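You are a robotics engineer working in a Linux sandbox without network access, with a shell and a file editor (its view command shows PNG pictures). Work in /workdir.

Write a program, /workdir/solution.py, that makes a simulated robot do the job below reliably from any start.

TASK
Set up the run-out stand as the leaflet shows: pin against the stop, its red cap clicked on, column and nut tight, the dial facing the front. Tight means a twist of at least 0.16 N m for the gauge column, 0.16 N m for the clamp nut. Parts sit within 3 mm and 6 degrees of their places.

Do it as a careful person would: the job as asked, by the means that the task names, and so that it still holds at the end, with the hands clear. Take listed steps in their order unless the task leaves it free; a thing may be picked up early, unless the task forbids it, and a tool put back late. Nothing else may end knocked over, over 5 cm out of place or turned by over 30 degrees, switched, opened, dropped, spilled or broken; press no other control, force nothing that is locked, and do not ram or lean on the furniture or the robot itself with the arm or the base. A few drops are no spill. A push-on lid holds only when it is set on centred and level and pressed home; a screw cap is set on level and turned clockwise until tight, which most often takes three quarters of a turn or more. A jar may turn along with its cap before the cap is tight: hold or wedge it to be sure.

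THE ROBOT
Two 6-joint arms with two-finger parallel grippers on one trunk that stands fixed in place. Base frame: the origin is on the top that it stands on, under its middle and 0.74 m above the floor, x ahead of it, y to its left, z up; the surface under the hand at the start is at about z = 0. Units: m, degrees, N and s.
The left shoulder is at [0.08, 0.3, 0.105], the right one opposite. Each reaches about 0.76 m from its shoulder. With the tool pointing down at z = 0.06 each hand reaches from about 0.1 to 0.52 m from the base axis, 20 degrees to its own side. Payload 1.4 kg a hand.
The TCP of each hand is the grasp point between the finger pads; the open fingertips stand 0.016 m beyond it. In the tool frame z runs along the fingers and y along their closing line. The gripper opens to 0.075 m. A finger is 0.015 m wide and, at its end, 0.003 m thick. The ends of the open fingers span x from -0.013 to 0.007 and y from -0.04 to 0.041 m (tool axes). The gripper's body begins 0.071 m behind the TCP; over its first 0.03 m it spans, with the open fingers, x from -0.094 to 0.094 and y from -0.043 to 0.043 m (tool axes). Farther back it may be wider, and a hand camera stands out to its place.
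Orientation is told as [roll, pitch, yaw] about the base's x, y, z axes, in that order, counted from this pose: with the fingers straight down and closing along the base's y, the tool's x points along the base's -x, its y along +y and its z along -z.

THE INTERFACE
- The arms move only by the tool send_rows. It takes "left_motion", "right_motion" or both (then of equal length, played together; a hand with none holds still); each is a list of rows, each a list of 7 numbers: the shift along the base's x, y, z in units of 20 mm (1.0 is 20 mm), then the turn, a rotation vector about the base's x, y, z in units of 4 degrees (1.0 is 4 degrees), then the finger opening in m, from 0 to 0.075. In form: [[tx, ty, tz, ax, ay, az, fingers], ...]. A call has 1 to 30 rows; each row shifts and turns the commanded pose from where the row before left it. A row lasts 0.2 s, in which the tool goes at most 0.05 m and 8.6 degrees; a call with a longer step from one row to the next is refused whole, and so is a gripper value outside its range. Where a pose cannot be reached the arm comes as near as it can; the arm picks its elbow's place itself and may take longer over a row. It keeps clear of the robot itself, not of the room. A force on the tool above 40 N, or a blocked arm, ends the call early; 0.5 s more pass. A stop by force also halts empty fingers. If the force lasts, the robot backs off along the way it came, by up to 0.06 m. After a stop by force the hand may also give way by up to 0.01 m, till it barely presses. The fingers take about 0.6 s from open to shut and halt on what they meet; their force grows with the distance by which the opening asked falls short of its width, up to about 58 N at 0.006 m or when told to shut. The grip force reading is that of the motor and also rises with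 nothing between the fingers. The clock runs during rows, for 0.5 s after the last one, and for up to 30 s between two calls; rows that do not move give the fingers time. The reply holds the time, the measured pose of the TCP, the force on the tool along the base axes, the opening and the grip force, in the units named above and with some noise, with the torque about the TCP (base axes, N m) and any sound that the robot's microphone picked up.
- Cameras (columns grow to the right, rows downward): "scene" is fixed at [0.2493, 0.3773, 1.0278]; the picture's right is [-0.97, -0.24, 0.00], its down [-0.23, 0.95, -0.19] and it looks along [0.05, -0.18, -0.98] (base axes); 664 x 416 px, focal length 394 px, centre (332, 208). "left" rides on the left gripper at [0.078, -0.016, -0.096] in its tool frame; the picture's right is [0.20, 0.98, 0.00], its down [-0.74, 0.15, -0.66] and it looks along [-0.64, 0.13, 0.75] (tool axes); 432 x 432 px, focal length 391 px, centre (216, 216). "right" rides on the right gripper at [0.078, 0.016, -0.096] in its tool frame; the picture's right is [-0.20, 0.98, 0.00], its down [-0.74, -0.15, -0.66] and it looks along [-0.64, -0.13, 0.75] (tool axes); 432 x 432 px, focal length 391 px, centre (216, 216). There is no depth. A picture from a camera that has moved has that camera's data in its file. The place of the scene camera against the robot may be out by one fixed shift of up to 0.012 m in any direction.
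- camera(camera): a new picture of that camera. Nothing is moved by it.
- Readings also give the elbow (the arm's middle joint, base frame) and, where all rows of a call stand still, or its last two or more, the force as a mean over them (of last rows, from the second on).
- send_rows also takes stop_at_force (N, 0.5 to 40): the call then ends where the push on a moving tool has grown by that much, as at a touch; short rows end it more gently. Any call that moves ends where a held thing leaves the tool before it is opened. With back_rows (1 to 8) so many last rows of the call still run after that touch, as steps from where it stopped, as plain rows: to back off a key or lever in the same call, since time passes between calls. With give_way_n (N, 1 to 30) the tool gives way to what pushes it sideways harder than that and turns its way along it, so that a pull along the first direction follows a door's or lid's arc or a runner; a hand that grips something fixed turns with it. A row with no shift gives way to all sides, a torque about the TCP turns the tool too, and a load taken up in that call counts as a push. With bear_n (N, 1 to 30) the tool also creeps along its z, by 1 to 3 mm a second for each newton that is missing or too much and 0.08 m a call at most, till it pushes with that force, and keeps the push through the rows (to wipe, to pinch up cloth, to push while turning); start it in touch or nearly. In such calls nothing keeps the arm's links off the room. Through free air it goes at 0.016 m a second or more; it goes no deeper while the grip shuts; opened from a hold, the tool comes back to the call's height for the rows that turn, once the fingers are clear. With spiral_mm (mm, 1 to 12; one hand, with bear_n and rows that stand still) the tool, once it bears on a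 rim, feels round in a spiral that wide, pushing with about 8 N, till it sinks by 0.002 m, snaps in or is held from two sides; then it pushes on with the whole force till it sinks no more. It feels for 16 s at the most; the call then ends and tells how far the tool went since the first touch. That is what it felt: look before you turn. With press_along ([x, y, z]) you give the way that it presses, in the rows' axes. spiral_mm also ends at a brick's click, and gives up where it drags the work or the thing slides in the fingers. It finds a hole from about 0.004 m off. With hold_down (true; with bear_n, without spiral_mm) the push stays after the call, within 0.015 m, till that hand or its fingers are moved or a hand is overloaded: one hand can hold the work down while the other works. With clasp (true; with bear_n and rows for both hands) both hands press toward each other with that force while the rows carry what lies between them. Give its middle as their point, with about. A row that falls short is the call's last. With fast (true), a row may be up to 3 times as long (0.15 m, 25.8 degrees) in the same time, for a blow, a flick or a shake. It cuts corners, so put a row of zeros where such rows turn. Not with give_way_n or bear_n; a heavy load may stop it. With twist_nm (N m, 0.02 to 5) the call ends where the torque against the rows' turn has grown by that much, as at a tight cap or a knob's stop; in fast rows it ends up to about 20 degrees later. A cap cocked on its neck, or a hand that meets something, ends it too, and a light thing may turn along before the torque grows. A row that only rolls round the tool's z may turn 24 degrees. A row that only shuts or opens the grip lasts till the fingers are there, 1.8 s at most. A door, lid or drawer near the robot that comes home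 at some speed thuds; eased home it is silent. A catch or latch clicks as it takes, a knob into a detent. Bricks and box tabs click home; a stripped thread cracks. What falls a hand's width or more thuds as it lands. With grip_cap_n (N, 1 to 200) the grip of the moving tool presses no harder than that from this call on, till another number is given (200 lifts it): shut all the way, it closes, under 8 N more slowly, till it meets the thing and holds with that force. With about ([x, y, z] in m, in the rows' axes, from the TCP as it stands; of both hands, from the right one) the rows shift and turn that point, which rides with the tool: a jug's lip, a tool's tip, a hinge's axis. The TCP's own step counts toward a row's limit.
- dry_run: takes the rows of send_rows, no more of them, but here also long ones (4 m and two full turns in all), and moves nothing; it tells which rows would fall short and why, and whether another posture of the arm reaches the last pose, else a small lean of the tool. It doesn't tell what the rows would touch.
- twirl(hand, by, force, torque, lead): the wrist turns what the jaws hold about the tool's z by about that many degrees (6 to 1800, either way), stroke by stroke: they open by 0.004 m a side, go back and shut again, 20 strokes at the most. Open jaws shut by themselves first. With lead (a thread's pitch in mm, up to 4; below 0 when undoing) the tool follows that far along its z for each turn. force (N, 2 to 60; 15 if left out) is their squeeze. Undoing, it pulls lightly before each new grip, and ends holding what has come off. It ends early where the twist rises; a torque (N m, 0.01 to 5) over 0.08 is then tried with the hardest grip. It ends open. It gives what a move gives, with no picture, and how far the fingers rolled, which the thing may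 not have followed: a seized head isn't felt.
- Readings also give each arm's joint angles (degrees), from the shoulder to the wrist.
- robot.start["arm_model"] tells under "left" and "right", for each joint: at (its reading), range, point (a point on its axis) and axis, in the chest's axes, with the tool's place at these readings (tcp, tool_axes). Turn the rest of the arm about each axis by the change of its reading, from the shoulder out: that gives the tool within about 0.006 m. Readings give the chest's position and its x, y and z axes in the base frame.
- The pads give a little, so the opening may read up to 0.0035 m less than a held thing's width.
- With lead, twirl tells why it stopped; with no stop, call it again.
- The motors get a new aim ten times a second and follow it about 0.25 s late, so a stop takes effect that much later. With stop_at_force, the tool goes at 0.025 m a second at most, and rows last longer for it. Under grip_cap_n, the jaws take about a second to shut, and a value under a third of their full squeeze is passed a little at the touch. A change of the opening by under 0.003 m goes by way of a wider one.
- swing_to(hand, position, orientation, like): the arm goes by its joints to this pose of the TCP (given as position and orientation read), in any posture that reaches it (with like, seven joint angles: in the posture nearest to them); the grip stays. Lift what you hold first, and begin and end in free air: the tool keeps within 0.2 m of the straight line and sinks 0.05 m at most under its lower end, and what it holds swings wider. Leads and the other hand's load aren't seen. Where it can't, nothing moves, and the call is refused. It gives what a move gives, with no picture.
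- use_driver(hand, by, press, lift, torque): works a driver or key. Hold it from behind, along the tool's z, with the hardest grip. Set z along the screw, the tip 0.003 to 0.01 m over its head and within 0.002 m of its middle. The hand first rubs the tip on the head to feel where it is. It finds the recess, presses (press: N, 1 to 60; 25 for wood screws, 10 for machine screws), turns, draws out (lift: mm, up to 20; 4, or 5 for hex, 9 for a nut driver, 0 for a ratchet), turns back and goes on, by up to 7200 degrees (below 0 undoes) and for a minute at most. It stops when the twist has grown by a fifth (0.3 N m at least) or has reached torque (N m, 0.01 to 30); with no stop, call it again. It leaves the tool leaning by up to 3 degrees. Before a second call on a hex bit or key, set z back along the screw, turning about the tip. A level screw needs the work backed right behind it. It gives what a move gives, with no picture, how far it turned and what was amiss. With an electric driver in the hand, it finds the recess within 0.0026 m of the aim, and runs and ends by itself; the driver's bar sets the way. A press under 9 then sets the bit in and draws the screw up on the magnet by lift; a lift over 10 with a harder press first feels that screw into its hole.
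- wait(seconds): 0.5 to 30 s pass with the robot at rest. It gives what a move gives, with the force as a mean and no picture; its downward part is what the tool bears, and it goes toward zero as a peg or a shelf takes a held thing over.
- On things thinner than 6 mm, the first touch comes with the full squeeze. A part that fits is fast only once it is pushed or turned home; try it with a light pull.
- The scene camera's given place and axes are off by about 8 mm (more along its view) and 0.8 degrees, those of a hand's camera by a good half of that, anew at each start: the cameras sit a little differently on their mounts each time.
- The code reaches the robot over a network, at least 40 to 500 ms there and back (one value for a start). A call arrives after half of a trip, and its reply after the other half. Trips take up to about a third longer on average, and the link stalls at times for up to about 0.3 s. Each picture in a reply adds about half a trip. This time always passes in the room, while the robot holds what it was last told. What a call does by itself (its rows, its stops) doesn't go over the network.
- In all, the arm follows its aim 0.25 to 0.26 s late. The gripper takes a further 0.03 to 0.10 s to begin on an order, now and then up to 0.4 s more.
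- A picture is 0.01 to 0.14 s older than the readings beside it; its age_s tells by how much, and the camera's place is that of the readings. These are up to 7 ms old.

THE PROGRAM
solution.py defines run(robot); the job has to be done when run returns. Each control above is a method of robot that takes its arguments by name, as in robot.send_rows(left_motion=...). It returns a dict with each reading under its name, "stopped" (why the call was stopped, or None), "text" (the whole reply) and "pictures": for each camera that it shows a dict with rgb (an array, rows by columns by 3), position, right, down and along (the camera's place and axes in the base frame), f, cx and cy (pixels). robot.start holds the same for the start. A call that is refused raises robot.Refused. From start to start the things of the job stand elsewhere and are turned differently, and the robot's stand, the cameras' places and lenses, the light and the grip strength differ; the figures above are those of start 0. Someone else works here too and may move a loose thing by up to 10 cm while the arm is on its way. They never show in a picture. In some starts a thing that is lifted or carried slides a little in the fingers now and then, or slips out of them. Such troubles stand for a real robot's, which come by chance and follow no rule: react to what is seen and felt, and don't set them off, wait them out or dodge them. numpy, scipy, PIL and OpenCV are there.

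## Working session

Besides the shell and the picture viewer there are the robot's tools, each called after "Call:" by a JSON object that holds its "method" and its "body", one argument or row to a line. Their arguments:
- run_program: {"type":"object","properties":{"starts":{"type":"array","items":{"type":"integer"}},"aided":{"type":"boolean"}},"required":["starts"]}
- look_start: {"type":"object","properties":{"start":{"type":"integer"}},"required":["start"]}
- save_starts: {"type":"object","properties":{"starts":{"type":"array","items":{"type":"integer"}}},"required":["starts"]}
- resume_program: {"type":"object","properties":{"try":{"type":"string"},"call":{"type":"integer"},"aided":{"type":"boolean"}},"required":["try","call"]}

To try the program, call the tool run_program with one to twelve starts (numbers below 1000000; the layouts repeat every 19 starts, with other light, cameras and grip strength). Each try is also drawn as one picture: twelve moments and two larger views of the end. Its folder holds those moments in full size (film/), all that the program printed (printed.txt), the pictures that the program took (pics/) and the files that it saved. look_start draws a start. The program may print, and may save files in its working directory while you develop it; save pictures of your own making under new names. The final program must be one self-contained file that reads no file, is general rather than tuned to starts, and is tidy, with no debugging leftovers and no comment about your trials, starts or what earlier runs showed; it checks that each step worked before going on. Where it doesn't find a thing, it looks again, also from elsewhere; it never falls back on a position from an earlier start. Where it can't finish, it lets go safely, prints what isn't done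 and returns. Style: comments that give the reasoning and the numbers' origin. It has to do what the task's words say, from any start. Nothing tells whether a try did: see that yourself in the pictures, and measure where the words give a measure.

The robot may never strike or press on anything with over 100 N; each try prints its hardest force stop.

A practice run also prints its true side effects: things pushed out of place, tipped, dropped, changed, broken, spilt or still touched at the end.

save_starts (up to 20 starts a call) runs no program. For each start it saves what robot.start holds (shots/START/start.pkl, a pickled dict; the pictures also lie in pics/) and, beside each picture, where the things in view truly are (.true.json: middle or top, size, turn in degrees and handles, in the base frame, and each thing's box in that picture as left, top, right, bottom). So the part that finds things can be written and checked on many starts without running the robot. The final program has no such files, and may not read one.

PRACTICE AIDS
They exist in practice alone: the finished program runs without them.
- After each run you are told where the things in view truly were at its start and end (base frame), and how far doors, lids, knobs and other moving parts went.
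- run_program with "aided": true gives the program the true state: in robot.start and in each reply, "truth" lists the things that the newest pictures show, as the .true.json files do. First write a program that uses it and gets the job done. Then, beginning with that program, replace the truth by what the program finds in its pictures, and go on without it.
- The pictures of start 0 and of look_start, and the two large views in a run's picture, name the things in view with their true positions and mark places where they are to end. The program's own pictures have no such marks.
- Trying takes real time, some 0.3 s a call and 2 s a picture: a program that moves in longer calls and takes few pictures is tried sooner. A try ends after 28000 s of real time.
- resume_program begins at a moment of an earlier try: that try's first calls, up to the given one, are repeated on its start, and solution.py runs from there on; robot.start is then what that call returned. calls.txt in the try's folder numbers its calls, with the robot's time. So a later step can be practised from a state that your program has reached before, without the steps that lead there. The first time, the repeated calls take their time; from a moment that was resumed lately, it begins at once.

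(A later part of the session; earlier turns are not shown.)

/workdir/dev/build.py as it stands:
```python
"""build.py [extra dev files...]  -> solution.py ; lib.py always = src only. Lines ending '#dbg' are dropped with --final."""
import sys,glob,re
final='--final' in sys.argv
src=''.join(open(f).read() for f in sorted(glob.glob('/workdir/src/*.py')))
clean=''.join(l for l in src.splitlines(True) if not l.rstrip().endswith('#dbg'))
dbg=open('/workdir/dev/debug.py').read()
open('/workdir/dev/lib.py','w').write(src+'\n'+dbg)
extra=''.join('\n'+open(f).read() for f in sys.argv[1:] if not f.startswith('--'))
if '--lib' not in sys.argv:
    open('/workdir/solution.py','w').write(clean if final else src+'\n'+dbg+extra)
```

```bash
cd /workdir; python dev/build.py --final; cp solution.py tmp/final_a.py; wc solution.py; sed -n 1,520p solution.py
```

```text
  2690  19134 149044 solution.py
import contextlib
import copy
import functools
import itertools
from collections import namedtuple

import cv2
import numpy as np
from scipy.sparse import coo_matrix
from scipy.sparse.csgraph import dijkstra
from scipy.spatial import ConvexHull
from scipy.spatial.transform import Rotation

MM = 0.001
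DEG = np.pi / 180
X, Y, Z = np.eye(3)
DOWN = np.diag([-1.0, 1.0, -1.0])       # the tool's axes at orientation [0, 0, 0]


class Setback(Exception):
    """A step did not go as planned; the text says what was seen or felt."""


class Missing(Setback):
    """A thing is not where the map has it."""

    def __init__(self, thing):
        super().__init__('the %s is not where it was' % thing.kind.name)
        self.thing = thing


class Cornered(Setback):
    """The fingers cannot get round a thing where it lies."""

    def __init__(self, thing):
        super().__init__('no grip on the %s is within reach' % thing.kind.name)
        self.cornered = thing


class Dropped(Setback):
    """The fingers have lost what they held."""


class GivenUp(Exception):
    """A step has failed too often."""


# ---------------------------------------------------------------- poses

def unit(v):
    v = np.asarray(v, float)
    return v / np.linalg.norm(v, axis=-1, keepdims=True)


def turn(vector):
    return cv2.Rodrigues(np.array(vector, float))[0]


def rotvec(R):
    return Rotation.from_matrix(R).as_rotvec()


def about(axis, degrees):
    return turn(degrees * DEG * np.asarray(axis))


def frame(R=None, p=(0, 0, 0)):
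    T = np.eye(4)
    T[:3, 3] = p
    if R is not None:
        T[:3, :3] = R
    return T


def at(x=0, y=0, z=0, R=None):
    """A pose given in millimetres."""
    return frame(R, np.array([x, y, z]) * MM)


def inv(T):
    return frame(T[:3, :3].T, -T[:3, :3].T @ T[:3, 3])


def apply(T, points):
    return np.asarray(points, float) @ T[:3, :3].T + T[:3, 3]


def shifted(T, shift):
    """One pose or a stack of them, moved along the outer axes."""
    T = T.copy()
    T[..., :3, 3] += shift
    return T


def nudge(T, step):
    """T after a shift and a turn (six numbers) in its own axes."""
    return T @ frame(turn(step[3:]), step[:3])


def offset(A, B):
    """The six numbers that nudge A into B."""
    D = inv(A) @ B
    return np.r_[D[:3, 3], rotvec(D[:3, :3])]


def difference(A, B):
    """The shift and the turn from A to B in the outer axes."""
    return np.r_[B[:3, 3] - A[:3, 3], rotvec(B[:3, :3] @ A[:3, :3].T)]


def moved(T, step):
    """T after a shift and a turn about its own origin, both in the outer axes."""
    return frame(turn(step[3:]) @ T[:3, :3], T[:3, 3] + step[:3])


def between(A, B, share):
    return nudge(A, share * offset(A, B))


def angle(a, b):
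    """Between two unit vectors, in degrees."""
    return np.arccos(np.clip(a @ b, -1, 1)) / DEG


def bearing(v):
    return np.arctan2(v[1], v[0]) / DEG


def doubt(mm, degrees):
    """The covariance of a nudge, from standard deviations."""
    return np.diag(np.r_[np.broadcast_to(mm, 3) * MM, np.broadcast_to(degrees, 3) * DEG] ** 2)


def in_axes(covariance, R):
    """The same covariance for a body whose axes are the columns of R."""
    both = np.kron(np.eye(2), R)
    return both.T @ covariance @ both


def carried(T):
    """What a nudge of a frame does to a body that lies at T in it, in the body's axes."""
    R = T[:3, :3]
    return np.block([[R.T, (np.cross(np.eye(3), T[:3, 3]) @ R).T], [np.zeros((3, 3)), R.T]])


# ---------------------------------------------------------------- shapes

class Shape:
    """The edges that a camera can see of a body, and the convex solids that it fills.

    It is built in millimetres and kept in metres.
    """
    PLANES = 14         # enough for a twelve-sided stand-in for a cylinder

    def __init__(self, spacing=1.5):
        self.spacing = spacing
        self.edges = np.zeros((0, 10))      # point, tangent, the point that must be in view, weight
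        self.sides = np.zeros((0, 9))       # of round bodies: axis point, axis, radius, slope, weight
        self.solids = np.zeros((0, self.PLANES, 4))
        self.corners = []

    def _add_edge(self, points, tangents, lift, weight):
        rows = np.c_[points * MM, tangents, (points + lift) * MM, np.full(len(points), weight)]
        self.edges = np.r_[self.edges, rows]
        return self

    def line(self, a, b, lift=(0, 0, 0), weight=1.0):
        a, b = np.array(a, float), np.array(b, float)
        n = max(1, round(np.linalg.norm(b - a) / self.spacing))
        points = a + np.outer((np.arange(n) + 0.5) / n, b - a)
        return self._add_edge(points, np.tile(unit(b - a), (n, 1)), lift, weight)

    def loop(self, points, lift=(0, 0, 0), weight=1.0):
        for a, b in zip(points, np.roll(points, -1, 0)):
            self.line(a, b, lift, weight)
        return self

    @staticmethod
    def _spokes(axis, n):
        u = unit(np.cross(axis, [0.6, 0.48, 0.64]))
        a = np.arange(n)[:, None] * 2 * np.pi / n
        return np.cos(a) * u + np.sin(a) * np.cross(axis, u)

    def ring(self, centre, radius, axis=Z, sunk=0.0, weight=1.0):
        """A circle; sunk is its depth below the face, as at the foot of a hole's chamfer."""
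        spokes = self._spokes(axis, max(16, round(2 * np.pi * radius / self.spacing)))
        return self._add_edge(centre + radius * spokes, np.cross(axis, spokes), sunk * axis, weight)

    def solid(self, points):
        points = np.asarray(points, float) * MM
        planes = np.unique(ConvexHull(points).equations.round(6), axis=0)
        self.solids = np.r_[self.solids, planes[None, np.arange(self.PLANES) % len(planes)]]
        self.corners.append(points)
        return self

    def block(self, low, high):
        return self.solid(list(itertools.product(*zip(low, high))))

    def prism(self, outline, along):
        """The edges of an outline drawn out along a vector."""
        near = np.asarray(outline, float)
        for point in near:
            self.line(point, point + along)
        return self.loop(near).loop(near + along)

    def box(self, low, high):
        (x0, y0, z0), (x1, y1, z1) = low, high
        self.prism([(x0, y0, z0), (x1, y0, z0), (x1, y1, z0), (x0, y1, z0)], (0, 0, z1 - z0))
        return self.block(low, high)

    def lathe(self, profile, origin=(0, 0, 0), axis=Z, weight=1.0):
        """A round body from (radius, height, weight of the rim there) along its side."""
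        origin = np.asarray(origin, float)
        for radius, height, rim in profile:
            if rim:
                self.ring(origin + height * axis, radius, axis, weight=rim * weight)
        for (r0, h0, _), (r1, h1, _) in zip(profile, profile[1:]):
            if h1 - h0 < 0.5:
                continue
            n = max(1, round((h1 - h0) / self.spacing))
            s = (np.arange(n) + 0.5) / n
            centres = origin + np.outer(h0 + s * (h1 - h0), axis)
            self.sides = np.r_[self.sides, np.c_[centres * MM, np.tile(axis, (n, 1)), (r0 + s * (r1 - r0)) * MM,
                                                 np.tile([(r1 - r0) / (h1 - h0), weight], (n, 1))]]
            spokes = self._spokes(axis, 12)
            self.solid(np.r_[origin + h0 * axis + r0 * spokes, origin + h1 * axis + r1 * spokes])
        return self

    def join(self, other, T):
        """Take in another shape that lies at T."""
        R, e, s = T[:3, :3].T, other.edges, other.sides
        self.edges = np.r_[self.edges, np.c_[apply(T, e[:, :3]), e[:, 3:6] @ R, apply(T, e[:, 6:9]), e[:, 9]]]
        self.sides = np.r_[self.sides, np.c_[apply(T, s[:, :3]), s[:, 3:6] @ R, s[:, 6:]]]
        return self.fill(other, T)

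    def fill(self, other, T):
        """Take in only the solids of another shape."""
        self.solids = np.r_[self.solids, other.solids @ inv(T)]
        self.corners = self.corners + [apply(T, c) for c in other.corners]
        return self

    def distance(self, points):
        """From each point to the nearest solid; a little too small off the corners."""
        return (np.tensordot(points, self.solids[..., :3], (-1, -1)) + self.solids[..., 3]).max(-1).min(-1)

    def hides(self, points, eye, grow=-0.2 * MM):
        """Which of the points lie behind a solid, seen from the eye."""
        normals, offsets = self.solids[..., :3], self.solids[..., 3] - grow
        start, end = (np.tensordot(p, normals, (-1, -1)) + offsets for p in (points, eye))
        with np.errstate(divide='ignore', invalid='ignore'):
            t = start / (start - end)
        enter = np.where(start > 0, np.where(end < 0, t, 2.0), 0.0).max(2)
        leave = np.where((end > 0) & (start <= 0), t, 1.0).min(2)
        return (enter < leave).any(1)

    def outline(self, eye):
        """Points, tangents and weights of the edges that are seen from the eye."""
        centre, axis = self.sides[:, :3], self.sides[:, 3:6]
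        radius, slope, weight = self.sides[:, 6:].T[:, :, None]
        up = ((eye - centre) * axis).sum(1, keepdims=True)
        out = eye - centre - up * axis
        cos = (radius + slope * up) / np.linalg.norm(out, axis=1, keepdims=True)
        rows = [self.edges]
        for sin in np.sqrt(np.maximum(0, 1 - cos ** 2)) * [[[-1]], [[1]]]:
            spoke = cos * unit(out) + sin * np.cross(axis, unit(out))
            points = centre + radius * spoke
            rows.append(np.c_[points, unit(axis + slope * spoke), points, weight][abs(cos[:, 0]) < 1])
        rows = np.concatenate(rows)
        rows = rows[~self.hides(rows[:, 6:9], eye)]
        return rows[:, :3], rows[:, 3:6], rows[:, 9]



# ---------------------------------------------------------------- the hand and the parts, in millimetres

# Cuts through a finger in tool axes: z, x at its back and front, y inside and outside from half the opening.
FINGER = np.array([(13.4, -4.8, 7.0, -0.2, 2.7), (-12.9, -28.6, 6.9, 0.7, 7.5), (-52, -62.7, 7.1, 3.2, 23.7)])
OPEN = 0.075


def fingers(gap):
    shape = Shape(2.5)
    for side in (-1, 1):
        cuts = [np.array([(x, side * (gap / 2 / MM + y), z) for x, y in ((back, i), (front, i), (front, o), (back, o))])
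                for z, back, front, i, o in FINGER]
        shape.line(cuts[0][0], cuts[0][1]).line(cuts[0][1], cuts[0][2])
        for a, b in zip(cuts, cuts[1:]):
            shape.solid(np.r_[a, b]).line(a[0], b[0]).line(a[2], b[2]).line(a[1], b[1], weight=0.3)
    return shape


# The sizes of the parts were measured in close-ups of the hand cameras. Each part's frame lies in the middle
# of its foot. On the plate, x runs from the stop to the cap and y from the front to the back.
PLATE_TOP, PIN_LINE, SOCKET, DOWELS, ROD_HOLE, STUD = 22.0, -33.5, -85.2, 45.1, 8.5, 44.5
HOLDER_TOP, DIAL_HUB = 46.0, 72.5
ARM_FRONT = MM * np.array([0, -40, 8])      # the middle of the gauge arm's hole for the dial
CORNERS = (-1, -1), (1, -1), (1, 1), (-1, 1)


def base_plate():
    shape = Shape(4).box((-103.9, -65.8, 2.6), (103.9, 65.8, PLATE_TOP))
    shape.spacing = 1.5
    # What shows of a hole in the black plate is the foot of its 1.5 mm chamfer.
    shape.loop([(SOCKET + 8.5 * a, PIN_LINE + 8.5 * b, PLATE_TOP - 1.5) for a, b in CORNERS], 1.5 * Z)
    shape.ring((0, ROD_HOLE, PLATE_TOP - 1.5), 5.2, sunk=1.5)
    pegs = [(a * DOWELS, PIN_LINE + 13 * b, 3, 6.6) for a in (-1, 1) for b in (-1, 1)] + [(0, STUD, 4, 5.5)]
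    for x, y, radius, height in pegs:
        shape.ring((x, y, PLATE_TOP + height), radius).block((x - 2, y - 2, PLATE_TOP), (x + 2, y + 2, PLATE_TOP + 6))
    return shape


def vee_block():
    outline = (-22, 0), (22, 0), (22, 40), (12, 40), (0, 28), (-12, 40), (-22, 40)
    shape = Shape().prism([(-13, y, z) for y, z in outline], 26 * X).block((-13, -22, 0), (13, 22, 28))
    for side in (-1, 1):
        shape.solid([(x, side * y, z) for x in (-13, 13) for y, z in ((0, 28), (22, 28), (22, 40), (12, 40))])
    return shape


def end_stop():
    def square(half, z):
        return [(half * a, half * b, z) for a, b in CORNERS]

    shape = Shape().prism(square(8, 0.8), 60.5 * Z).loop(square(7.2, 0)).loop(square(7.2, 62.1))      # its ends are chamfered
    return shape.solid(square(7.2, 0) + square(8, 0.8) + square(8, 61.3) + square(7.2, 62.1))


def test_pin():
    # The ends weigh more, as only they tell where along its length it lies.
    return Shape(2.5).lathe([(6, 0.4, 2), (6, 137.8, 2)]).join(pin_step(), np.eye(4))


def pin_step():
    return Shape(1).lathe([(4, 137.8, 0), (4, 149.5, 0.7)])


def red_cap():
    return Shape().lathe([(18, 0, 1), (18, 13.1, 0.5), (15.3, 16.6, 0.5)]).ring((0, 0, 0), 5.2, weight=0.7)


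def gauge_column():
    return Shape().lathe([(13.9, 0, 1), (13.7, 15, 1), (8, 15, 0.5), (8, 81.6, 1), (3.8, 81.6, 0), (3.8, 88.6, 0.5)])


def height_sleeve():
    return Shape().lathe([(12, 0, 1), (12, 50.7, 1)]).ring((0, 0, 50.2), 8.4, sunk=0.6)


def guide_rod():
    return Shape(2).lathe([(5, 0.5, 2.5), (5, 93.5, 2.5)])


def gauge_arm():
    return Shape(2.5).box((-15, -54, 0), (15, 54, 15.9)).join(arm_holes(), np.eye(4))


def arm_holes():
    shape = Shape()
    for (y, radius), (face, way) in itertools.product(((38, 8.3), (2, 5.3), (-40, 4.2)), ((15.9, Z), (0, -Z))):
        shape.ring(y * Y + face * Z - way, radius, way, sunk=1).ring(y * Y + face * Z, radius + 1, way, weight=0.5)
    return shape


def clamp_nut():
    return Shape().lathe([(8.5, 0, 1), (8.5, 9.5, 0), (15.8, 9.5, 1), (15.8, 20.3, 1)]).ring((0, 0, 20.3), 4.5, weight=0.5)


def dial_gauge():
    body = [(25, -9.6, 1), (28, -8.7, 0), (28, -3.6, 1), (27.5, -3.6, 0), (27.5, 9.5, 1)]
    stem = [(1.8, 0, 0.3), (1.8, 17.5, 0), (4, 17.5, 1), (4, 40.4, 0), (6.8, 40.4, 1), (6.8, 46, 0)]
    shape = Shape(2).lathe(body, (0, 0, DIAL_HUB), Y).ring((0, -9.9, DIAL_HUB), 1.9, Y, weight=0.5)
    return shape.lathe(stem).lathe([(3.9, 100, 0), (3.9, 108.5, 1)])


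def gauge_holder():
    return Shape(3).box((-88, -27, 0), (88, 27, HOLDER_TOP))


def leaflet():
    shape = Shape(6).prism([(-210, -96, 0), (-210, 96, 0), (-210, 39, 265)], 420 * X)
    shape.solid([(x, y, z) for x in (-210, 210) for y, z in ((-96, 0), (96, 0), (39, 265))])
    return shape


# pose: of the tool in the part's frame; width: of the part between the pads; cost: how much it is disliked.
Grip = namedtuple('Grip', 'pose width cost')
MAT, RED, BLUE, BRASS, GREY = range(5)      # grey stands for white and black too
STEEP = range(-10, 51, 10)


def grips(point, width, tilts, best, heading=0, deep=0, cost=0.0):
    """Grips that bring the pads, deep mm beyond the TCP, to a point of the part.

    The fingers lean by each tilt toward the heading; the camera then is under them.
    """
    return [Grip(at(*point, about(Z, heading) @ about(Y, -tilt) @ DOWN) @ at(0, 0, -deep), width * MM,
                 cost + abs(tilt - best) / 25) for tilt in tilts]


def makeshifts(point, width, deeps, heading=0, cost=2.0, step=10):
    """Grips from all round, for a part that has fallen over; the nearer to the fingertips, the less sure."""
    return [grips(point, width, [tilt], tilt, heading, deep, cost + deep / 8)[0] for tilt in range(0, 360, step) for deep in deeps]


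def rescues(heights, width, deep):
    """Grips toward the ends of a long part, for getting it out of a corner."""
    return [grip for z in heights for grip in grips((0, 0, z), width, (-110, -90, -70, 70, 90, 110), 0, deep=deep, cost=1)]


class Kind:
    """One kind of thing, and how it is handled."""

    def __init__(self, name, shape, folds=1, flips=False, colour=GREY, falls=(), grips=(), depth=0, way=Z):
        self.name, self.shape, self.colour, self.grips = name, shape, colour, grips
        self.depth, self.way = depth * MM, way      # how far it slides home, and from which side of the plate
        points = np.concatenate([*shape.corners, shape.edges[:, :3]])
        self.middle = (points.min(0) + points.max(0)) / 2
        self.radius = np.linalg.norm(points - self.middle, axis=1).max()
        volumes = [ConvexHull(corners).volume for corners in shape.corners]
        self.balance = np.average([corners.mean(0) for corners in shape.corners], 0, volumes)
        centred = frame(p=self.middle)
        self.turns = np.array([frame(about(Z, 360 * i / folds)) for i in range(folds)])     # that leave it the same
        if flips:
            self.turns = np.r_[self.turns, centred @ frame(about(Y, 180)) @ inv(centred) @ self.turns]

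        def stance(R):
            """How it lies, with its middle over the origin, and after how many degrees that looks the same."""
            place = -R @ self.middle * [1, 1, 0] - (points @ R[2]).min() * Z * (R[2, 2] < 1)
            return frame(R, place), 360 / (self.turns[:, :3, :3] @ R[2] @ R[2] > 0.999).sum()

        self.stances, self.leans = [stance(R) for R in (np.eye(3), *falls)], []
        # Propped against something, it may have any side up.
        for tilt, roll in itertools.product(np.arange(22.5, 181, 22.5), sorted(np.arange(0, 360, 22.5), key=lambda a: a % 90)):
            R = about(Y, tilt) @ about(Z, roll)
            if all((self.turns[:, :3, :3] @ R[2] @ pose[2, :3]).max() < np.cos(19 * DEG) for pose, _ in self.stances + self.leans):
                self.leans.append(stance(R))


WALL = Shape().block((-900, 90, 0), (900, 300, 900))      # in the leaflet's frame: nothing behind it is safe
ROUND = 24
LYING, ON_EDGE, OVER = about(Y, 90), about(X, 90), about(Y, 180)
PLATE = Kind('base plate', base_plate())
HOLDER = Kind('holder', gauge_holder(), 2)
LEAFLET = Kind('leaflet', leaflet())
VEE = Kind('vee block', vee_block(), 2, falls=[LYING, ON_EDGE, OVER], depth=9,
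           grips=grips((0, 0, 26), 44, STEEP, 5) + grips((0, 0, 22), 26, STEEP, 5, 90, cost=0.5)
           + makeshifts((0, 0, 22), 44, (3, 8)) + makeshifts((0, 0, 20), 26, (2, 7), 90))
STOP = Kind('end stop', end_stop(), 4, True, BRASS, [LYING], depth=11,
            grips=grips((0, 0, 46), 16, STEEP, 10) + makeshifts((0, 0, 38), 16, (7, 10)) + rescues([54], 16, 8))
PIN = Kind('test pin', test_pin(), ROUND, falls=[LYING], depth=7,
           grips=[grip for z in (66, 76, 88) for grip in grips((0, 0, z), 12, range(35, 76, 10), 60, deep=6)
                  + grips((0, 0, z), 12, (-75, -65, -55), -65, deep=6, cost=0.5)]
           + makeshifts((0, 0, 74), 12, (10, 12)) + rescues((20, 46, 102, 126), 12, 11))
CAP = Kind('red cap', red_cap(), ROUND, colour=RED, falls=[OVER, LYING, about(Y, 128)], depth=12, way=X,
           grips=grips((0, 0, 11), 36, (0, 20, 30, 35, 40, 50, 60, 70, 80), 70, deep=9)
           + makeshifts((0, 0, 11), 36, (9,)) + makeshifts((0, 0, 6), 36, (9,)))
COLUMN = Kind('gauge column', gauge_column(), ROUND, falls=[about(Y, 94.2)], depth=7,
              grips=grips((0, 0, 62), 16, STEEP, 0) + makeshifts((0, 0, 42), 16, (6, 9)) + rescues((24, 68), 16, 7))
SLEEVE = Kind('height sleeve', height_sleeve(), ROUND, True, BLUE, [LYING], depth=74,
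              grips=grips((0, 0, 36), 24, STEEP, 10) + grips((0, 0, 26), 24, STEEP, 10, cost=0.5)
              + makeshifts((0, 0, 32), 24, (4, 8)) + rescues([44], 24, 8))
ROD = Kind('guide rod', guide_rod(), ROUND, True, falls=[LYING], depth=11,
           grips=grips((0, 0, 70), 10, STEEP, 20) + grips((0, 0, 80), 10, STEEP, 20, cost=0.7)
           + makeshifts((0, 0, 62), 10, (11, 13)) + rescues((47, 84), 10, 12))
ARM = Kind('gauge arm', gauge_arm(), 1, True, falls=[LYING], depth=23,
           grips=[grip for heading in (90, -90) for y in (-36, -25, -14, -3, 8, 20, 32)
                  for grip in grips((0, y, 11), 30, range(-30, 41, 10), 0, heading, 8, (y / 20) ** 2)]
           + [grip for heading in (90, -90) for y in (-46, 46) for grip in grips((0, y, 12), 30, range(-50, 51, 10), 0, heading, 10, 6)]
           + [grip._replace(pose=at(0, 0, 8, LYING) @ grip.pose) for heading in (90, -90)
              for y in (-35, 0, 35) for grip in grips((0, y, 9), 16, (-20, 0, 20, 40), 0, heading, 9, 2 + abs(y) / 20)])
NUT = Kind('clamp nut', clamp_nut(), ROUND, falls=[OVER, LYING, about(Y, 52.5)], depth=7,
           grips=grips((0, 0, 15), 32, range(0, 41, 10), 0, deep=5) + makeshifts((0, 0, 15), 32, (7,)) + makeshifts((0, 0, 12), 32, (11,)))
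DIAL = Kind('dial gauge', dial_gauge(), falls=[ON_EDGE, ON_EDGE.T], depth=40,
            grips=grips((0, -2, DIAL_HUB), 56, range(0, 61, 10), 30, 90) + grips((0, 0, 75), 20, range(0, 61, 10), 30, cost=1)
            + grips((0, 0, 75), 20, range(0, 61, 10), 30, 180, cost=1)
            + [grip for heading in (90, -90) for grip in makeshifts((0, 0, DIAL_HUB), 56, (6, 10), heading)])

SCREWED = COLUMN, NUT
SWINGING = ARM, DIAL        # even under a tight nut they have some degrees of play round the column
# Two parts look much the same end for end: the edges that tell, and the turn that takes one way into the other.
TELLTALES = {PIN: (pin_step().fill(PIN.shape, np.eye(4)), at(0, 0, 138.2, OVER)),
             ARM: (arm_holes().fill(ARM.shape, np.eye(4)), frame(about(Z, 180)))}
HOLES = {PIN: (62, 8), ROD: (8, 18), DIAL: (-62, 6)}      # along the holder, and the height of the hole's floor

# The leaflet's steps, with each part's place on the plate. A 12 mm pin lies 6 * sqrt(2) above the root of a vee.
SEAT = 22.6     # the plate's true top; its edge, which is what shows, is chamfered
PIN_HEIGHT = SEAT + 28 + 8.5
STEPS = [(VEE, at(-DOWELS, PIN_LINE, SEAT)),
         (VEE, at(DOWELS, PIN_LINE, SEAT)),
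         (STOP, at(SOCKET, PIN_LINE, SEAT - 11.6)),
         (PIN, at(SOCKET + 8, PIN_LINE, PIN_HEIGHT, LYING)),
         (CAP, at(SOCKET + 8 + 138, PIN_LINE, PIN_HEIGHT, LYING)),
         (COLUMN, at(0, STUD, SEAT)),
         (SLEEVE, at(0, STUD, SEAT + 16.4)),
         (ROD, at(0, ROD_HOLE, SEAT - 11.6)),
         (ARM, at(0, STUD - 38, SEAT + 67)),
         (NUT, at(0, STUD, SEAT + 83)),
         (DIAL, at(0, PIN_LINE, PIN_HEIGHT + 6.4))]

# ---------------------------------------------------------------- the arm and its errors

def read_pose(reply, side):
    R = Rotation.from_euler('xyz', reply[side + '_orientation'], degrees=True).as_matrix()
    return frame(R @ DOWN, reply[side + '_position'])


def camera_pose(picture):
    axes = np.array([picture['right'], picture['down'], picture['along']]).T
    return frame(Rotation.from_matrix(axes).as_matrix(), picture['position'])


class Arm:
    """A turn about z, three hinges about y, then x and z through the wrist point.

    Lengths and limits come from arm_model. Angles count from the arm standing straight up.
    """

    def __init__(self, start, side):
        model, real = start['arm_model'][side], [0, 1, 3, 4, 5, 6]     # the third joint is a blank
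        chest = np.array(start['chest position'])
```

```bash
cd /workdir; sed -n 520,1030p solution.py
```

```text
        chest = np.array(start['chest position'])
        point, axis = np.array(model['point'])[real] + chest, unit(np.array(model['axis'])[real])
        tool = frame(Rotation.from_matrix(np.array(model['tool_axes']).T).as_matrix(), model['tcp'] + chest)
        wrist = point[5] + axis[5] * (axis[5] @ (point[4] - point[5]))
        self.foot = np.r_[point[0, :2], 0.0]
        self.shoulder = np.array([np.linalg.norm((point[1] - self.foot)[:2]), point[1, 2]])
        self.links = np.linalg.norm(np.diff(np.r_[point[1:4], [wrist]], axis=0), axis=1)
        self.wrist = apply(inv(tool), wrist)
        q = self.solve(tool)
        sign = np.sign((self.chain(q)[1] * axis).sum(1))
        travel = DEG * (np.array(model['range'])[real] - np.array(model['at'])[real, None])
        self.limits = np.sort(q[:, None] + sign[:, None] * travel, axis=1)

    def chain(self, q):
        """The tool's pose, the joints' axes and a point on each, for one posture or a stack."""
        c, s = np.cos(q)[..., None], np.sin(q)[..., None]
        ahead = c[..., 0, :] * X + s[..., 0, :] * Y
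        left = np.cross(Z, ahead)
        points = [self.foot + 0 * ahead, self.foot + self.shoulder[0] * ahead + self.shoulder[1] * Z]
        for i, length in enumerate(self.links):
            pitch = q[..., 1:i + 2].sum(-1)[..., None]
            along = np.sin(pitch) * ahead + np.cos(pitch) * Z
            points.append(points[-1] + length * along)
        x = np.cross(left, along)
        y, z = c[..., 4, :] * left + s[..., 4, :] * along, c[..., 4, :] * along - s[..., 4, :] * left
        T = np.zeros(q.shape[:-1] + (4, 4)) + np.eye(4)
        T[..., :3, :3] = np.stack([c[..., 5, :] * x + s[..., 5, :] * y, c[..., 5, :] * y - s[..., 5, :] * x, z], -1)
        T[..., :3, 3] = points[-1] - T[..., :3, :3] @ self.wrist
        return T, np.stack([Z + 0 * z, left, left, left, x, z], -2), np.stack(points + points[-1:], -2)

    def solve(self, T):
        """The joint angles for one pose or a stack; NaN beyond the arm's length."""
        R = T[..., :3, :3]
        w = T[..., :3, 3] + R @ self.wrist - self.foot
        heading = np.arctan2(w[..., 1], w[..., 0])
        c, s = np.cos(heading)[..., None], np.sin(heading)[..., None]
        ahead, left = c * R[..., 0, :] + s * R[..., 1, :], c * R[..., 1, :] - s * R[..., 0, :]
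        pitch = np.arctan2(ahead[..., 2], R[..., 2, 2]) % (2 * np.pi)
        a, b, drop = self.links
        r = np.hypot(w[..., 0], w[..., 1]) - self.shoulder[0] - drop * np.sin(pitch)
        z = w[..., 2] - self.shoulder[1] - drop * np.cos(pitch)
        with np.errstate(invalid='ignore'):
            elbow = np.arccos((r * r + z * z - a * a - b * b) / (2 * a * b))
        lift = np.arctan2(r, z) - np.arctan2(b * np.sin(elbow), a + b * np.cos(elbow))
        side, roll = -np.arcsin(np.clip(left[..., 2], -1, 1)), np.arctan2(left[..., 0], left[..., 1])
        return np.stack([heading, lift, elbow, pitch - lift - elbow, side, roll], -1)

    def margin(self, q):
        """Degrees to the nearest joint limit; an elbow within 10 degrees of straight counts as one."""
        room = np.minimum(q - self.limits[:, 0], self.limits[:, 1] - q).min(-1)
        return np.nan_to_num(np.minimum(room, q[..., 2] - 10 * DEG) / DEG, nan=-99)


class Survey:
    """Least squares over all sightings, for the arm's errors and the things' places together.

    The errors are an offset of each joint, a sag of the three hinges that grows with the
    lever of what hangs on them, and the camera's seat on the hand.
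    """
    PLAY = 0.12 * DEG       # what stays unexplained in each joint from one posture to the next
    USUAL = DEG * np.array([0, 0, 0, 0, 0, 0, 0.45, 1.5, 1.5])
    # An offset of the first joint would only turn the whole map, so it is held at zero.
    SPREAD = DEG * np.array([0.01, 0.7, 0.7, 3, 3, 3, 0.5, 0.7, 0.7])

    def __init__(self, arm, mount):
        self.arm, self.mount = arm, mount
        self.errors = self.USUAL.copy()
        self.mount_prior = (mount, doubt(4, 0.4))
        self.poses, self.priors, self.sightings = {}, {}, []
        self.adjust(1)

    @staticmethod
    def effect(q):
        """How the nine error terms enter the six joints."""
        reach = np.sin(np.cumsum(q[..., 1:4], -1)) * [1.0, 0.63, 0.3]      # each link's share of the load
        lever = np.cumsum(reach[..., ::-1], -1)[..., ::-1] - [1.0, 0.6, 0]   # counted from mid-table
        E = np.zeros(q.shape + (9,))
        E[..., range(6), range(6)] = 1
        E[..., [1, 2, 3], [6, 7, 8]] = lever
        return E

    def true_joints(self, q):
        return q + self.effect(q) @ self.errors

    def motor_joints(self, T):
        """The readings at which the tool truly is at T."""
        true = q = self.arm.solve(T)
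        for _ in range(2):
            q = true - self.effect(q) @ self.errors
        return q

    def tool(self, q):
        return self.arm.chain(self.true_joints(q))[0]

    def camera(self, q):
        return self.tool(q) @ self.mount

    def _linearise(self, q, pose):
        """The pose in the camera's frame, and how it changes with the errors and with play."""
        tool, axes, points = self.arm.chain(self.true_joints(q))
        R, seen = pose[:3, :3], inv(tool @ self.mount) @ pose
        joints = -np.c_[np.cross(axes, pose[:3, 3] - points) @ R, axes @ R].T
        play = joints @ joints.T * self.PLAY ** 2 + doubt(0.2, 0.15)
        return seen, np.c_[joints @ self.effect(q), -carried(seen)], play

    def _columns(self, key):
        return np.r_[:15, 15 + 6 * list(self.poses).index(key) + np.arange(6)]

    def expect(self, q, key):
        """Where the camera should see a thing, with the covariance of that."""
        seen, J, play = self._linearise(q, self.poses[key])
        J, columns = np.c_[J, np.eye(6)], self._columns(key)
        return seen, J @ self.covariance[np.ix_(columns, columns)] @ J.T + play

    def view_doubt(self, q, pose):
        """The covariance that the arm's errors alone give to the sight of a pose."""
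        _, J, play = self._linearise(q, pose)
        return J @ self.covariance[:15, :15] @ J.T + play

    def place(self, key, pose, covariance):
        self.poses[key], self.priors[key] = pose, (pose, covariance)
        self.adjust(1)

    def add(self, key, q, match):
        soften = np.linalg.inv(np.eye(6) + match.H @ self._linearise(q, self.poses[key])[2])
        self.sightings.append((key, q, match.pose, soften @ match.H, soften @ match.b))
        self.adjust(2)

    def adjust(self, rounds):
        size = 15 + 6 * len(self.poses)
        for _ in range(rounds):
            A, g = np.zeros((size, size)), np.zeros(size)
            A[:9, :9], g[:9] = np.diag(self.SPREAD ** -2), (self.USUAL - self.errors) / self.SPREAD ** 2
            bodies = [(self.mount, self.mount_prior)] + [(self.poses[k], self.priors[k]) for k in self.poses]
            for i, (now, (mean, covariance)) in enumerate(bodies):
                block = slice(9 + 6 * i, 15 + 6 * i)
                A[block, block] = np.linalg.inv(covariance)
                g[block] = A[block, block] @ offset(now, mean)
            for key, q, seen, H, b in self.sightings:
                expected, J, _ = self._linearise(q, self.poses[key])
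                J, columns, miss = np.c_[J, np.eye(6)], self._columns(key), offset(expected, seen)
                trust = 1 / np.sqrt(1 + miss @ H @ miss / 12)       # a wrong match must not drag the rest along
                A[np.ix_(columns, columns)] += trust * J.T @ H @ J
                g[columns] += trust * J.T @ (b + H @ miss)
            self.covariance = np.linalg.inv(A)
            step = self.covariance @ g
            self.errors = self.errors + step[:9]
            self.mount = nudge(self.mount, step[9:15])
            for key in self.poses:
                self.poses[key] = nudge(self.poses[key], step[self._columns(key)[15:]])


# ---------------------------------------------------------------- pictures

# pose: in the camera's frame; score: the share of the visible edge that was found;
# length: the weight of that visible edge; H, b: the normal equations of a further nudge.
Match = namedtuple('Match', 'pose score length H b')


def sample(image, pixels):
    return cv2.remap(image, pixels.astype(np.float32), None, cv2.INTER_LINEAR)


def doubled(normals):
    """Directions by their doubled angles, so that light-to-dark and dark-to-light agree."""
    return np.c_[normals[:, 0] ** 2 - normals[:, 1] ** 2, 2 * normals[:, 0] * normals[:, 1]]


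def agreement(field, pixels, normals, weights):
    """How well a field of edge directions fits an outline, for each row of places of its points."""
    return sample(field, pixels).reshape(len(pixels), -1) @ (doubled(normals) * weights[:, None]).ravel() / weights.sum()


class View:
    """One picture; that of a hand camera comes with the joint readings and the opening."""
    RAIL_ROW = 380      # below this row the gripper's own rail fills a hand camera's picture
    FAINT = 0.04        # an edge of this contrast per pixel counts half

    def __init__(self, picture, q=None, gap=None):
        self.picture, self.q, self.gap, self.rgb = picture, q, gap, picture['rgb']
        self.f, self.centre = float(picture['f']), np.array([picture['cx'], picture['cy']], np.float32) - 0.5
        self.size = np.array([self.rgb.shape[1], self.rgb.shape[0] if q is None else self.RAIL_ROW])
        self.tone = cv2.GaussianBlur(self.rgb.astype(np.float32), (0, 0), 0.7)
        self.hand, self.blind, self.claimed = Shape(), np.zeros(self.rgb.shape[:2], np.uint8), None
        # The field holds each pixel's edge direction, as a doubled angle.
        gx, gy = (self._contrast(cv2.Sobel(self.tone, -1, *d) / 8) for d in ((1, 0), (0, 1)))
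        xx, yy, xy = (gx * gx).sum(2), (gy * gy).sum(2), (gx * gy).sum(2)
        faint = (self.FAINT * (self.tone.mean(2) + 25)) ** 2
        self.field = (np.dstack([xx - yy, 2 * xy]) / (xx + yy + faint)[..., None]).astype(np.float32)
        self.field[self.size[1]:], self.blind[self.size[1]:] = 0, 1

    @staticmethod
    def _contrast(change):
        """Brightness and colour changes side by side; colour counts double, as shadows have none."""
        grey = change.mean(-1, keepdims=True)
        return np.concatenate([grey, (change - grey) * (2 / 3 ** 0.5)], -1)

    def pixels(self, points):
        return self.f * points[..., :2] / points[..., 2:] + self.centre

    def shows(self, point, radius=0.0):
        """Whether any of a ball lies within the picture's frame."""
        return point[2] > 0.02 and (abs(self.pixels(point) - self.size / 2) < self.size / 2 + self.f * radius / point[2]).all()

    def rays(self, pixels):
        return np.concatenate([(pixels - self.centre) / self.f, np.ones(pixels.shape[:-1] + (1,))], -1)

    def cover(self, shape, pose):
        """A mask of the pixels that a shape's solids fill."""
        mask = np.zeros(self.rgb.shape[:2], np.uint8)
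        for corners in shape.corners:
            points = apply(pose, corners)
            near, far = points[points[:, 2] < 0.02], points[points[:, 2] >= 0.02]
            if len(far):        # what reaches behind the camera is cut off just before it
                share = (0.02 - near[:, None, 2:]) / (far[:, 2:] - near[:, None, 2:])
                points = np.r_[far, (near[:, None] + share * (far - near[:, None])).reshape(-1, 3)]
                cv2.fillConvexPoly(mask, cv2.convexHull(self.pixels(points).round().astype(np.int32)), 1)
        return mask

    def set_hand(self, mount):
        """From now on the fingers hide things, and their own outline is no evidence."""
        self.hand = Shape().join(fingers(self.gap), inv(mount))
        mask = self.cover(self.hand, np.eye(4))
        self.field[cv2.morphologyEx(mask, cv2.MORPH_GRADIENT, np.ones((7, 7))) > 0] = 0
        self.blind |= mask

    def without(self, traces):
        """A copy in which edges at the given points, with the given normals, are spoken for."""
        view = copy.copy(self)
        view.claimed = np.zeros_like(self.field)
        for points, normals in traces:
            reach = normals[:, ::-1] * [1, -1] * (0.002 * self.f / points[:, 2:])
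            for a, b, direction in zip(self.pixels(points) - reach, self.pixels(points) + reach, doubled(normals)):
                cv2.line(view.claimed, a.round().astype(int), b.round().astype(int), direction.tolist(), 5)
        view.field = self.field * ((view.claimed * self.field).sum(2) <= 0.7 * np.linalg.norm(self.field, axis=2))[..., None]
        return view

    def colours(self):
        """Each pixel's colour, by ratios that hold in any light; the 8 keeps the grain of dark pixels out."""
        r, g, b = self.tone.transpose(2, 0, 1) + 8
        return np.select([r > 1.7 * g, (b > 1.25 * g) & (b > 1.6 * r), (np.minimum(r, g) > 1.5 * b) & (r > 0.85 * g),
                          g - np.maximum(r, (r + b) / 2) > 0.04 * (r + g + b)], [RED, BLUE, BRASS, MAT], GREY)

    @staticmethod
    def silhouette(shape, pose):
        """The edges of a shape that face the camera: points on them, their normals in the picture, their weights."""
        points, tangents, weights = shape.outline(inv(pose)[:3, 3])
        seen, along = apply(pose, points), tangents @ pose[:3, :3].T
        along = along[:, :2] - seen[:, :2] / seen[:, 2:] * along[:, 2:]
        length = np.linalg.norm(along, axis=1)
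        ok = (seen[:, 2] > 0.02) & (length > 0.2)
        return points[ok], along[ok, ::-1] * [1, -1] / length[ok, None], weights[ok] * np.minimum(1, length[ok])

    def trace(self, shape, pose, others=None):
        """The part of a silhouette that is in the picture and not hidden."""
        whole = self.silhouette(shape, pose)
        seen = apply(pose, whole[0])
        uv = self.pixels(seen)
        ok = (uv > 3).all(1) & (uv < self.size - 4).all(1)
        for screen, margin in (self.hand, 1.2 * MM), (others, 0.3 * MM):
            if screen is not None and len(screen.solids):
                ok[ok] = ~screen.hides(seen[ok], np.zeros(3), margin)
        return tuple(a[ok] for a in whole)

    def _motion(self, pose, points):
        """The pixels of a shape's points, and how they move with a nudge (n x 2 x 6)."""
        seen = apply(pose, points)
        g = np.concatenate([np.tile(np.eye(2), (len(seen), 1, 1)), -seen[:, :2, None] / seen[:, 2:, None]], 2)
        g = g * (self.f / seen[:, 2:, None]) @ pose[:3, :3]
        return self.pixels(seen), np.concatenate([g, np.cross(points[:, None], g)], 2)

    def _edges_near(self, uv, normals, reach):
        """The three strongest edges across each point: their offsets in pixels and their strength."""
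        steps = np.arange(-reach - 1, reach + 1.1, 0.5)
        tone = 0
        for aside in (-1.5, 0, 1.5):
            where = (uv + aside * normals[:, ::-1] * [1, -1])[:, None] + steps[:, None] * normals[:, None]
            tone = tone + cv2.remap(self.tone, where.astype(np.float32), None, cv2.INTER_LINEAR,
                                    borderMode=cv2.BORDER_REPLICATE) / 3
        slope = np.linalg.norm(self._contrast(tone[:, 2:] - tone[:, :-2]), axis=2)
        a, b, c = slope[:, :-2], slope[:, 1:-1], slope[:, 2:]
        peak = np.where((b >= a) & (b > c), b / (tone[:, 2:-2].mean(2) + 25), 0)
        where = steps[2:-2] + 0.25 * (a - c) / np.minimum(a - 2 * b + c, -1e-6)
        best = np.argsort(-peak, 1)[:, :3]
        peak, where = np.take_along_axis(peak, best, 1), np.take_along_axis(where, best, 1)
        return np.where(peak > 0, where, 99.0), peak ** 2 / (peak ** 2 + self.FAINT ** 2)

    def pull(self, pose, trace, reach):
        """How the edges within reach (pixels) pull on a traced shape."""
        points, normals, weights = trace
        uv, motion = self._motion(pose, points)
        where, strength = self._edges_near(uv, normals, np.ceil(reach))
        if self.claimed is not None:        # another thing's edge may hide this one, but doesn't speak for it
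            taken = (sample(self.claimed, uv[None])[0] * doubled(normals)).sum(1) > 0.7
            strength, weights = strength * ~taken[:, None], weights * np.where(taken, 0.4, 1)
        like = strength * np.exp(-0.5 * (where / (0.45 * reach)) ** 2)
        share = like / (like.sum(1, keepdims=True) + 0.1)       # the 0.1 stands for "none of these"
        J = np.einsum('ni,nij->nj', normals, motion)
        found = (strength * np.exp(-0.5 * (where / 1.2) ** 2)).max(1)
        H, b = (J.T * (share.sum(1) * weights)) @ J, J.T @ ((share * where).sum(1) * weights)
        # Glints and blur make a body look up to 0.3 mm larger or smaller, which must not pass for its distance.
        away = np.r_[apply(pose, points).mean(0) @ pose[:3, :3], 0, 0, 0]
        size = np.sqrt(((J @ away) ** 2).mean()) * np.linalg.norm(away) / self.f
        away *= 0.3 * MM / max(size, 0.002)
        lean = H @ away / (1 + away @ H @ away)
        return Match(pose, found @ weights / weights.sum(), weights.sum(), H - np.outer(lean, H @ away), b - lean * (away @ b))

    def first_step(self, rows):
        """Of rows of points across a smooth surface, the first past which the brightness changes sharply, or None."""
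        tone = sample(self.tone, self.pixels(rows)).mean((1, 2)) + 25
        sharp = abs(np.log(tone[3:] / tone[:-3])) > 4 * self.FAINT
        return sharp.argmax() + 1 if sharp.any() else None

    def apart(self, shape, A, B):
        """How far the edges of a shape at one pose look from those at another, in metres across the line of sight."""
        points, normals, _ = self.silhouette(shape, B)
        a, b = apply(A, points), apply(B, points)
        return np.percentile(abs(((self.pixels(a) - self.pixels(b)) * normals).sum(1)) * b[:, 2] / self.f, 96)

    def unmoved(self, earlier, shape, A, B, others):
        """Whether the edges of a shape at A in an earlier picture are still there, where at B they would be gone."""
        points, normals, weights = self.trace(shape, A, others)
        uv = self.pixels(apply(A, points))
        weights = weights * (abs(((self.pixels(apply(B, points)) - uv) * normals).sum(1)) > 2)
        if weights.sum() < 3:
            return False
        (then, was), (now, strength) = (view._edges_near(uv, normals, 2) for view in (earlier, self))
        kept = was[:, :1] * strength * np.exp(-0.5 * ((then[:, :1] - now) / 0.6) ** 2)
        return kept.max(1) @ weights > 0.4 * was[:, 0] @ weights

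    def _starts(self, pose, trace, covariance, count):
        """The best places for a trace on a grid over the three widest directions of doubt, and the widest in pixels."""
        points, normals, weights = (a[::1 + len(a) // 200] for a in trace)
        uv, motion = self._motion(pose, points)
        root = np.linalg.cholesky(covariance)
        across = np.einsum('ni,nij->nj', normals, motion) @ root
        power, directions = np.linalg.eigh(across.T @ across / len(uv))
        sigmas = np.sqrt(np.maximum(power[-3:], 1e-9))      # pixels that one standard deviation moves the edge
        halves = np.minimum((2.7 * sigmas / 1.2).round(), [6, 15, 22]).astype(int)
        grid = np.stack(np.meshgrid(*(np.arange(-n, n + 1) * 2.7 / max(n, 1) for n in halves)), -1).reshape(-1, 3)
        grid = grid[(grid ** 2).sum(1) < 3 ** 2]
        steps = grid @ (root @ directions[:, -3:]).T
        field = cv2.GaussianBlur(self.field, (0, 0), max(1.0, 1.5 * sigmas[2] / 22))
        scores = agreement(field, uv + np.tensordot(steps, motion, (1, 2)), normals, weights) - 0.004 * (grid ** 2).sum(1)
        starts = []
        while len(starts) < count and scores.max() > -1:
            best = scores.argmax()
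            starts.append(nudge(pose, steps[best]))
            scores[np.linalg.norm((grid - grid[best]) * sigmas, axis=1) < 3] = -2
        return starts, sigmas[2]

    def match(self, shape, expected, covariance, others=None, tries=3):
        """Fit a shape that is expected at a pose; None if too little of it is in view."""
        trace = self.trace(shape, expected, others)
        if len(trace[0]) < 12:
            return None
        weight, best, best_value = np.linalg.inv(covariance), None, -np.inf
        starts, sigma = self._starts(expected, trace, covariance, tries)
        stages = (20, 16, 12), (10, 8, 6), (5, 4, 3), (3, 2, 2, 2)      # how far the edges pull, in pixels
        # A wide grid is too coarse for a large shape, so its best start is also tried with the longer pulls.
        for pose, first in [(pose, 2) for pose in starts] + [(starts[0], 0)] * int(sigma > 8 and np.ptp(trace[0], axis=0).max() > 0.12):
            for reaches in stages[first:]:
                trace = self.trace(shape, pose, others)
                if len(trace[0]) < 12:
                    break
                for reach in reaches:
                    fit = self.pull(pose, trace, reach)
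                    pose = nudge(pose, np.linalg.solve(fit.H + weight, fit.b + weight @ offset(pose, expected)))
            else:
                fit, away = self.pull(pose, trace, 2), offset(expected, pose)
                value = fit.score - 0.003 * away @ weight @ away
                if value > best_value:
                    best, best_value = fit, value
        return best



# ---------------------------------------------------------------- moving one hand

class Hand:
    """Takes true poses and postures, and turns them into rows for the motors."""
    STICK = DEG * np.array([0.05, 0.12, 0.2, 0.5, 0.5, 0.45])      # by how much friction makes each joint trail
    MOST_SAG = DEG * np.array([0.5, 0.8, 1, 1, 0.7, 0.7])          # a greater miss is not weight but an obstacle
    GIVE = 1 / np.array([220, 450, 400, 28, 20, 19])                # radians for each N m, from presses on the work
    DRAWN_IN = DEG * np.array([-25, 101, 99, 0, 0])                 # joints 2 to 6, with the hand well above the parts

    def __init__(self, robot, side):
        self.robot, self.side, self.arm = robot, side, Arm(robot.start, side)
        self.note(robot.start)
        self.aim, self.opening = self.read, OPEN        # the commanded pose is followed in the readings' terms
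        self.sure = True                                # whether aim is exact; a stop leaves it a few mm off
        self.sense, self.sag = np.zeros(6), np.zeros(6)     # the command leads by sense * STICK + sag
        self.width, self.snapped = None, False          # of what it holds; whether a snap was heard
        self.barred = []                                # postures that it has found no way to
        self.nominal = inv(self.read) @ camera_pose(robot.start['pictures'][side])
        self.survey = Survey(self.arm, self.nominal)

    def note(self, reply):
        self.reply, self.read = reply, read_pose(reply, self.side)
        self.q, self.gap = self.arm.solve(self.read), reply[self.side + '_finger_gap']
        self.force, self.moment = (np.array(reply[self.side + name]) for name in ('_contact_force', '_moment'))

    @property
    def tool(self):
        return self.survey.tool(self.q)

    def _row(self, step):
        return [*(step[:3] / 0.02).tolist(), *(step[3:] / (4 * DEG)).tolist(), self.opening]

    def send(self, aims, **options):
        """Rows through the commanded poses; gives the reason if they did not all run."""
        rows = []
        for step in map(difference, [self.aim, *aims], aims):
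            count = int(max(np.linalg.norm(step[:3]) / 0.048, np.linalg.norm(step[3:]) / (8.4 * DEG))) + 1
            rows += count * [self._row(step / count)]
        self.aim = aims[-1]
        for first in range(0, len(rows), 30):
            self.note(self.robot.send_rows(**{self.side + '_motion': rows[first:first + 30]}, **options))
            self.snapped |= any(sound in str(self.reply.get('heard')) for sound in ('snap', 'click'))
            short = [key for key in self.reply if key.startswith(self.side + ' hand')]
            stopped = self.reply['stopped'] or ''.join(short)
            if stopped or 'bear_n' in options:      # the robot has dropped the other rows, or gone its own way
                self.aim, self.sure, self.sense = self.read, False, np.zeros(6)
            if self.width and self.gap < self.width - 0.006:
                raise Dropped('the part has slipped out of the fingers')
            if stopped:
                return stopped

    def follow(self, postures, lead=0, **options):
        """Go through the given readings, each joint's command ahead of it by its friction."""
        commands = []
        for before, q in zip([self.q, *postures], postures):
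            self.sense = np.clip(self.sense + (q - before) / (0.2 * DEG), -1, 1)
            commands.append(q + self.sense * self.STICK + self.sag + lead)
        return self.send(self.arm.chain(np.array(commands))[0], **options)

    def must(self, postures, **options):
        stopped = self.follow(postures, **options)
        if stopped:
            raise Setback('the arm did not get through: ' + stopped)

    def press(self, T, point, force):
        """At a true pose, push with a point of the tool: each joint's command leads by what that force bends it.

        The wrist is ten times softer than the arm, so a command that merely lay beyond the work would push askew.
        """
        q = self.survey.motor_joints(T)
        _, axes, joints = self.arm.chain(self.survey.true_joints(q))
        if np.isnan(q).any():
            raise Setback('the way leads out of reach')
        self.must([q, q], lead=self.GIVE * (np.cross(axes, apply(T, point) - joints) @ force))

    def grip(self, opening, **options):
        self.opening = float(np.clip(opening, 0, OPEN))
        self.send([self.aim] * 2, **options)

    def resume(self):
        """In free air, make the commanded pose a known one again; rows only tell steps from it."""
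        if not self.sure:
            read = self.read
            try:
                self.note(self.robot.swing_to(hand=self.side, position=self.reply[self.side + '_position'],
                                              orientation=self.reply[self.side + '_orientation'],
                                              like=self.reply[self.side + '_joint angles']))
            except self.robot.Refused:
                return
            self.aim, self.sure, self.sense = read, True, np.zeros(6)

    def paced(self, postures, speed):
        """Postures along straight lines in joint space that ease in and out; speed is in metres a row."""
        fine = np.concatenate([np.linspace(a, b, 40) for a, b in zip(postures, postures[1:])])
        poses = self.arm.chain(fine)[0]
        swing = np.linalg.norm(np.diff(poses[:, :3, :3], axis=0), axis=(1, 2)) / 2 ** 0.5
        way = np.r_[0, np.cumsum(np.maximum(np.linalg.norm(np.diff(poses[:, :3, 3], axis=0), axis=1), 0.27 * swing))]
        marks = [0.0]
        while marks[-1] < way[-1]:
            marks.append(marks[-1] + min(speed, 0.004 + 0.45 * min(1.6 * marks[-1], way[-1] - marks[-1])))
        return np.stack([np.interp(marks[1:] or marks, way, joint) for joint in fine.T], 1)

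    def draw_in(self):
        """Up and in toward the arm's own foot, without a swing to the side, where nothing has been seen yet."""
        first = self.arm.solve(shifted(self.read, 0.04 * Z - 0.07 * about(Z, self.q[0] / DEG)[:, 0]))
        first = np.clip(first, self.arm.limits[:, 0] + 3 * DEG, self.arm.limits[:, 1] - 3 * DEG)
        self.must(self.paced([self.q, first, np.r_[self.q[0], self.DRAWN_IN]], 0.03))

    def objection(self, postures):
        """What the robot, which keeps clear of itself, has against this way, if anything."""
        aims = self.arm.chain(np.array([q for q in postures if not np.isnan(q).any()]))[0]
        rows = [self._row(step) for step in map(difference, [self.aim, *aims], aims)]
        try:
            text = self.robot.dry_run(**{self.side + '_motion': rows})['text']
        except self.robot.Refused as refusal:
            return str(refusal)
        return text if 'short' in text else ''

    def line(self, T, step=0.008, start=None, **options):
        """Straight to a true pose, in rows of that length at the most."""
        start = self.tool if start is None else start
        way = difference(start, T)
        count = int(max(np.linalg.norm(way[:3]), 0.2 * np.linalg.norm(way[3:])) / step) + 1
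        postures = self.survey.motor_joints(np.array([moved(start, way * (i + 1) / count) for i in range(count)]))
        if np.isnan(postures).any():
            raise Setback('the way leads out of reach')
        self.must(postures, **options)

    def settle(self, T, point=(0, 0, 0), within=0.0007, tries=4):
        """Come to rest with a point of the tool as near as may be to where it is at T."""
        self.line(T)
        want, goal = self.survey.motor_joints(T), apply(T, point)
        for _ in range(tries):
```

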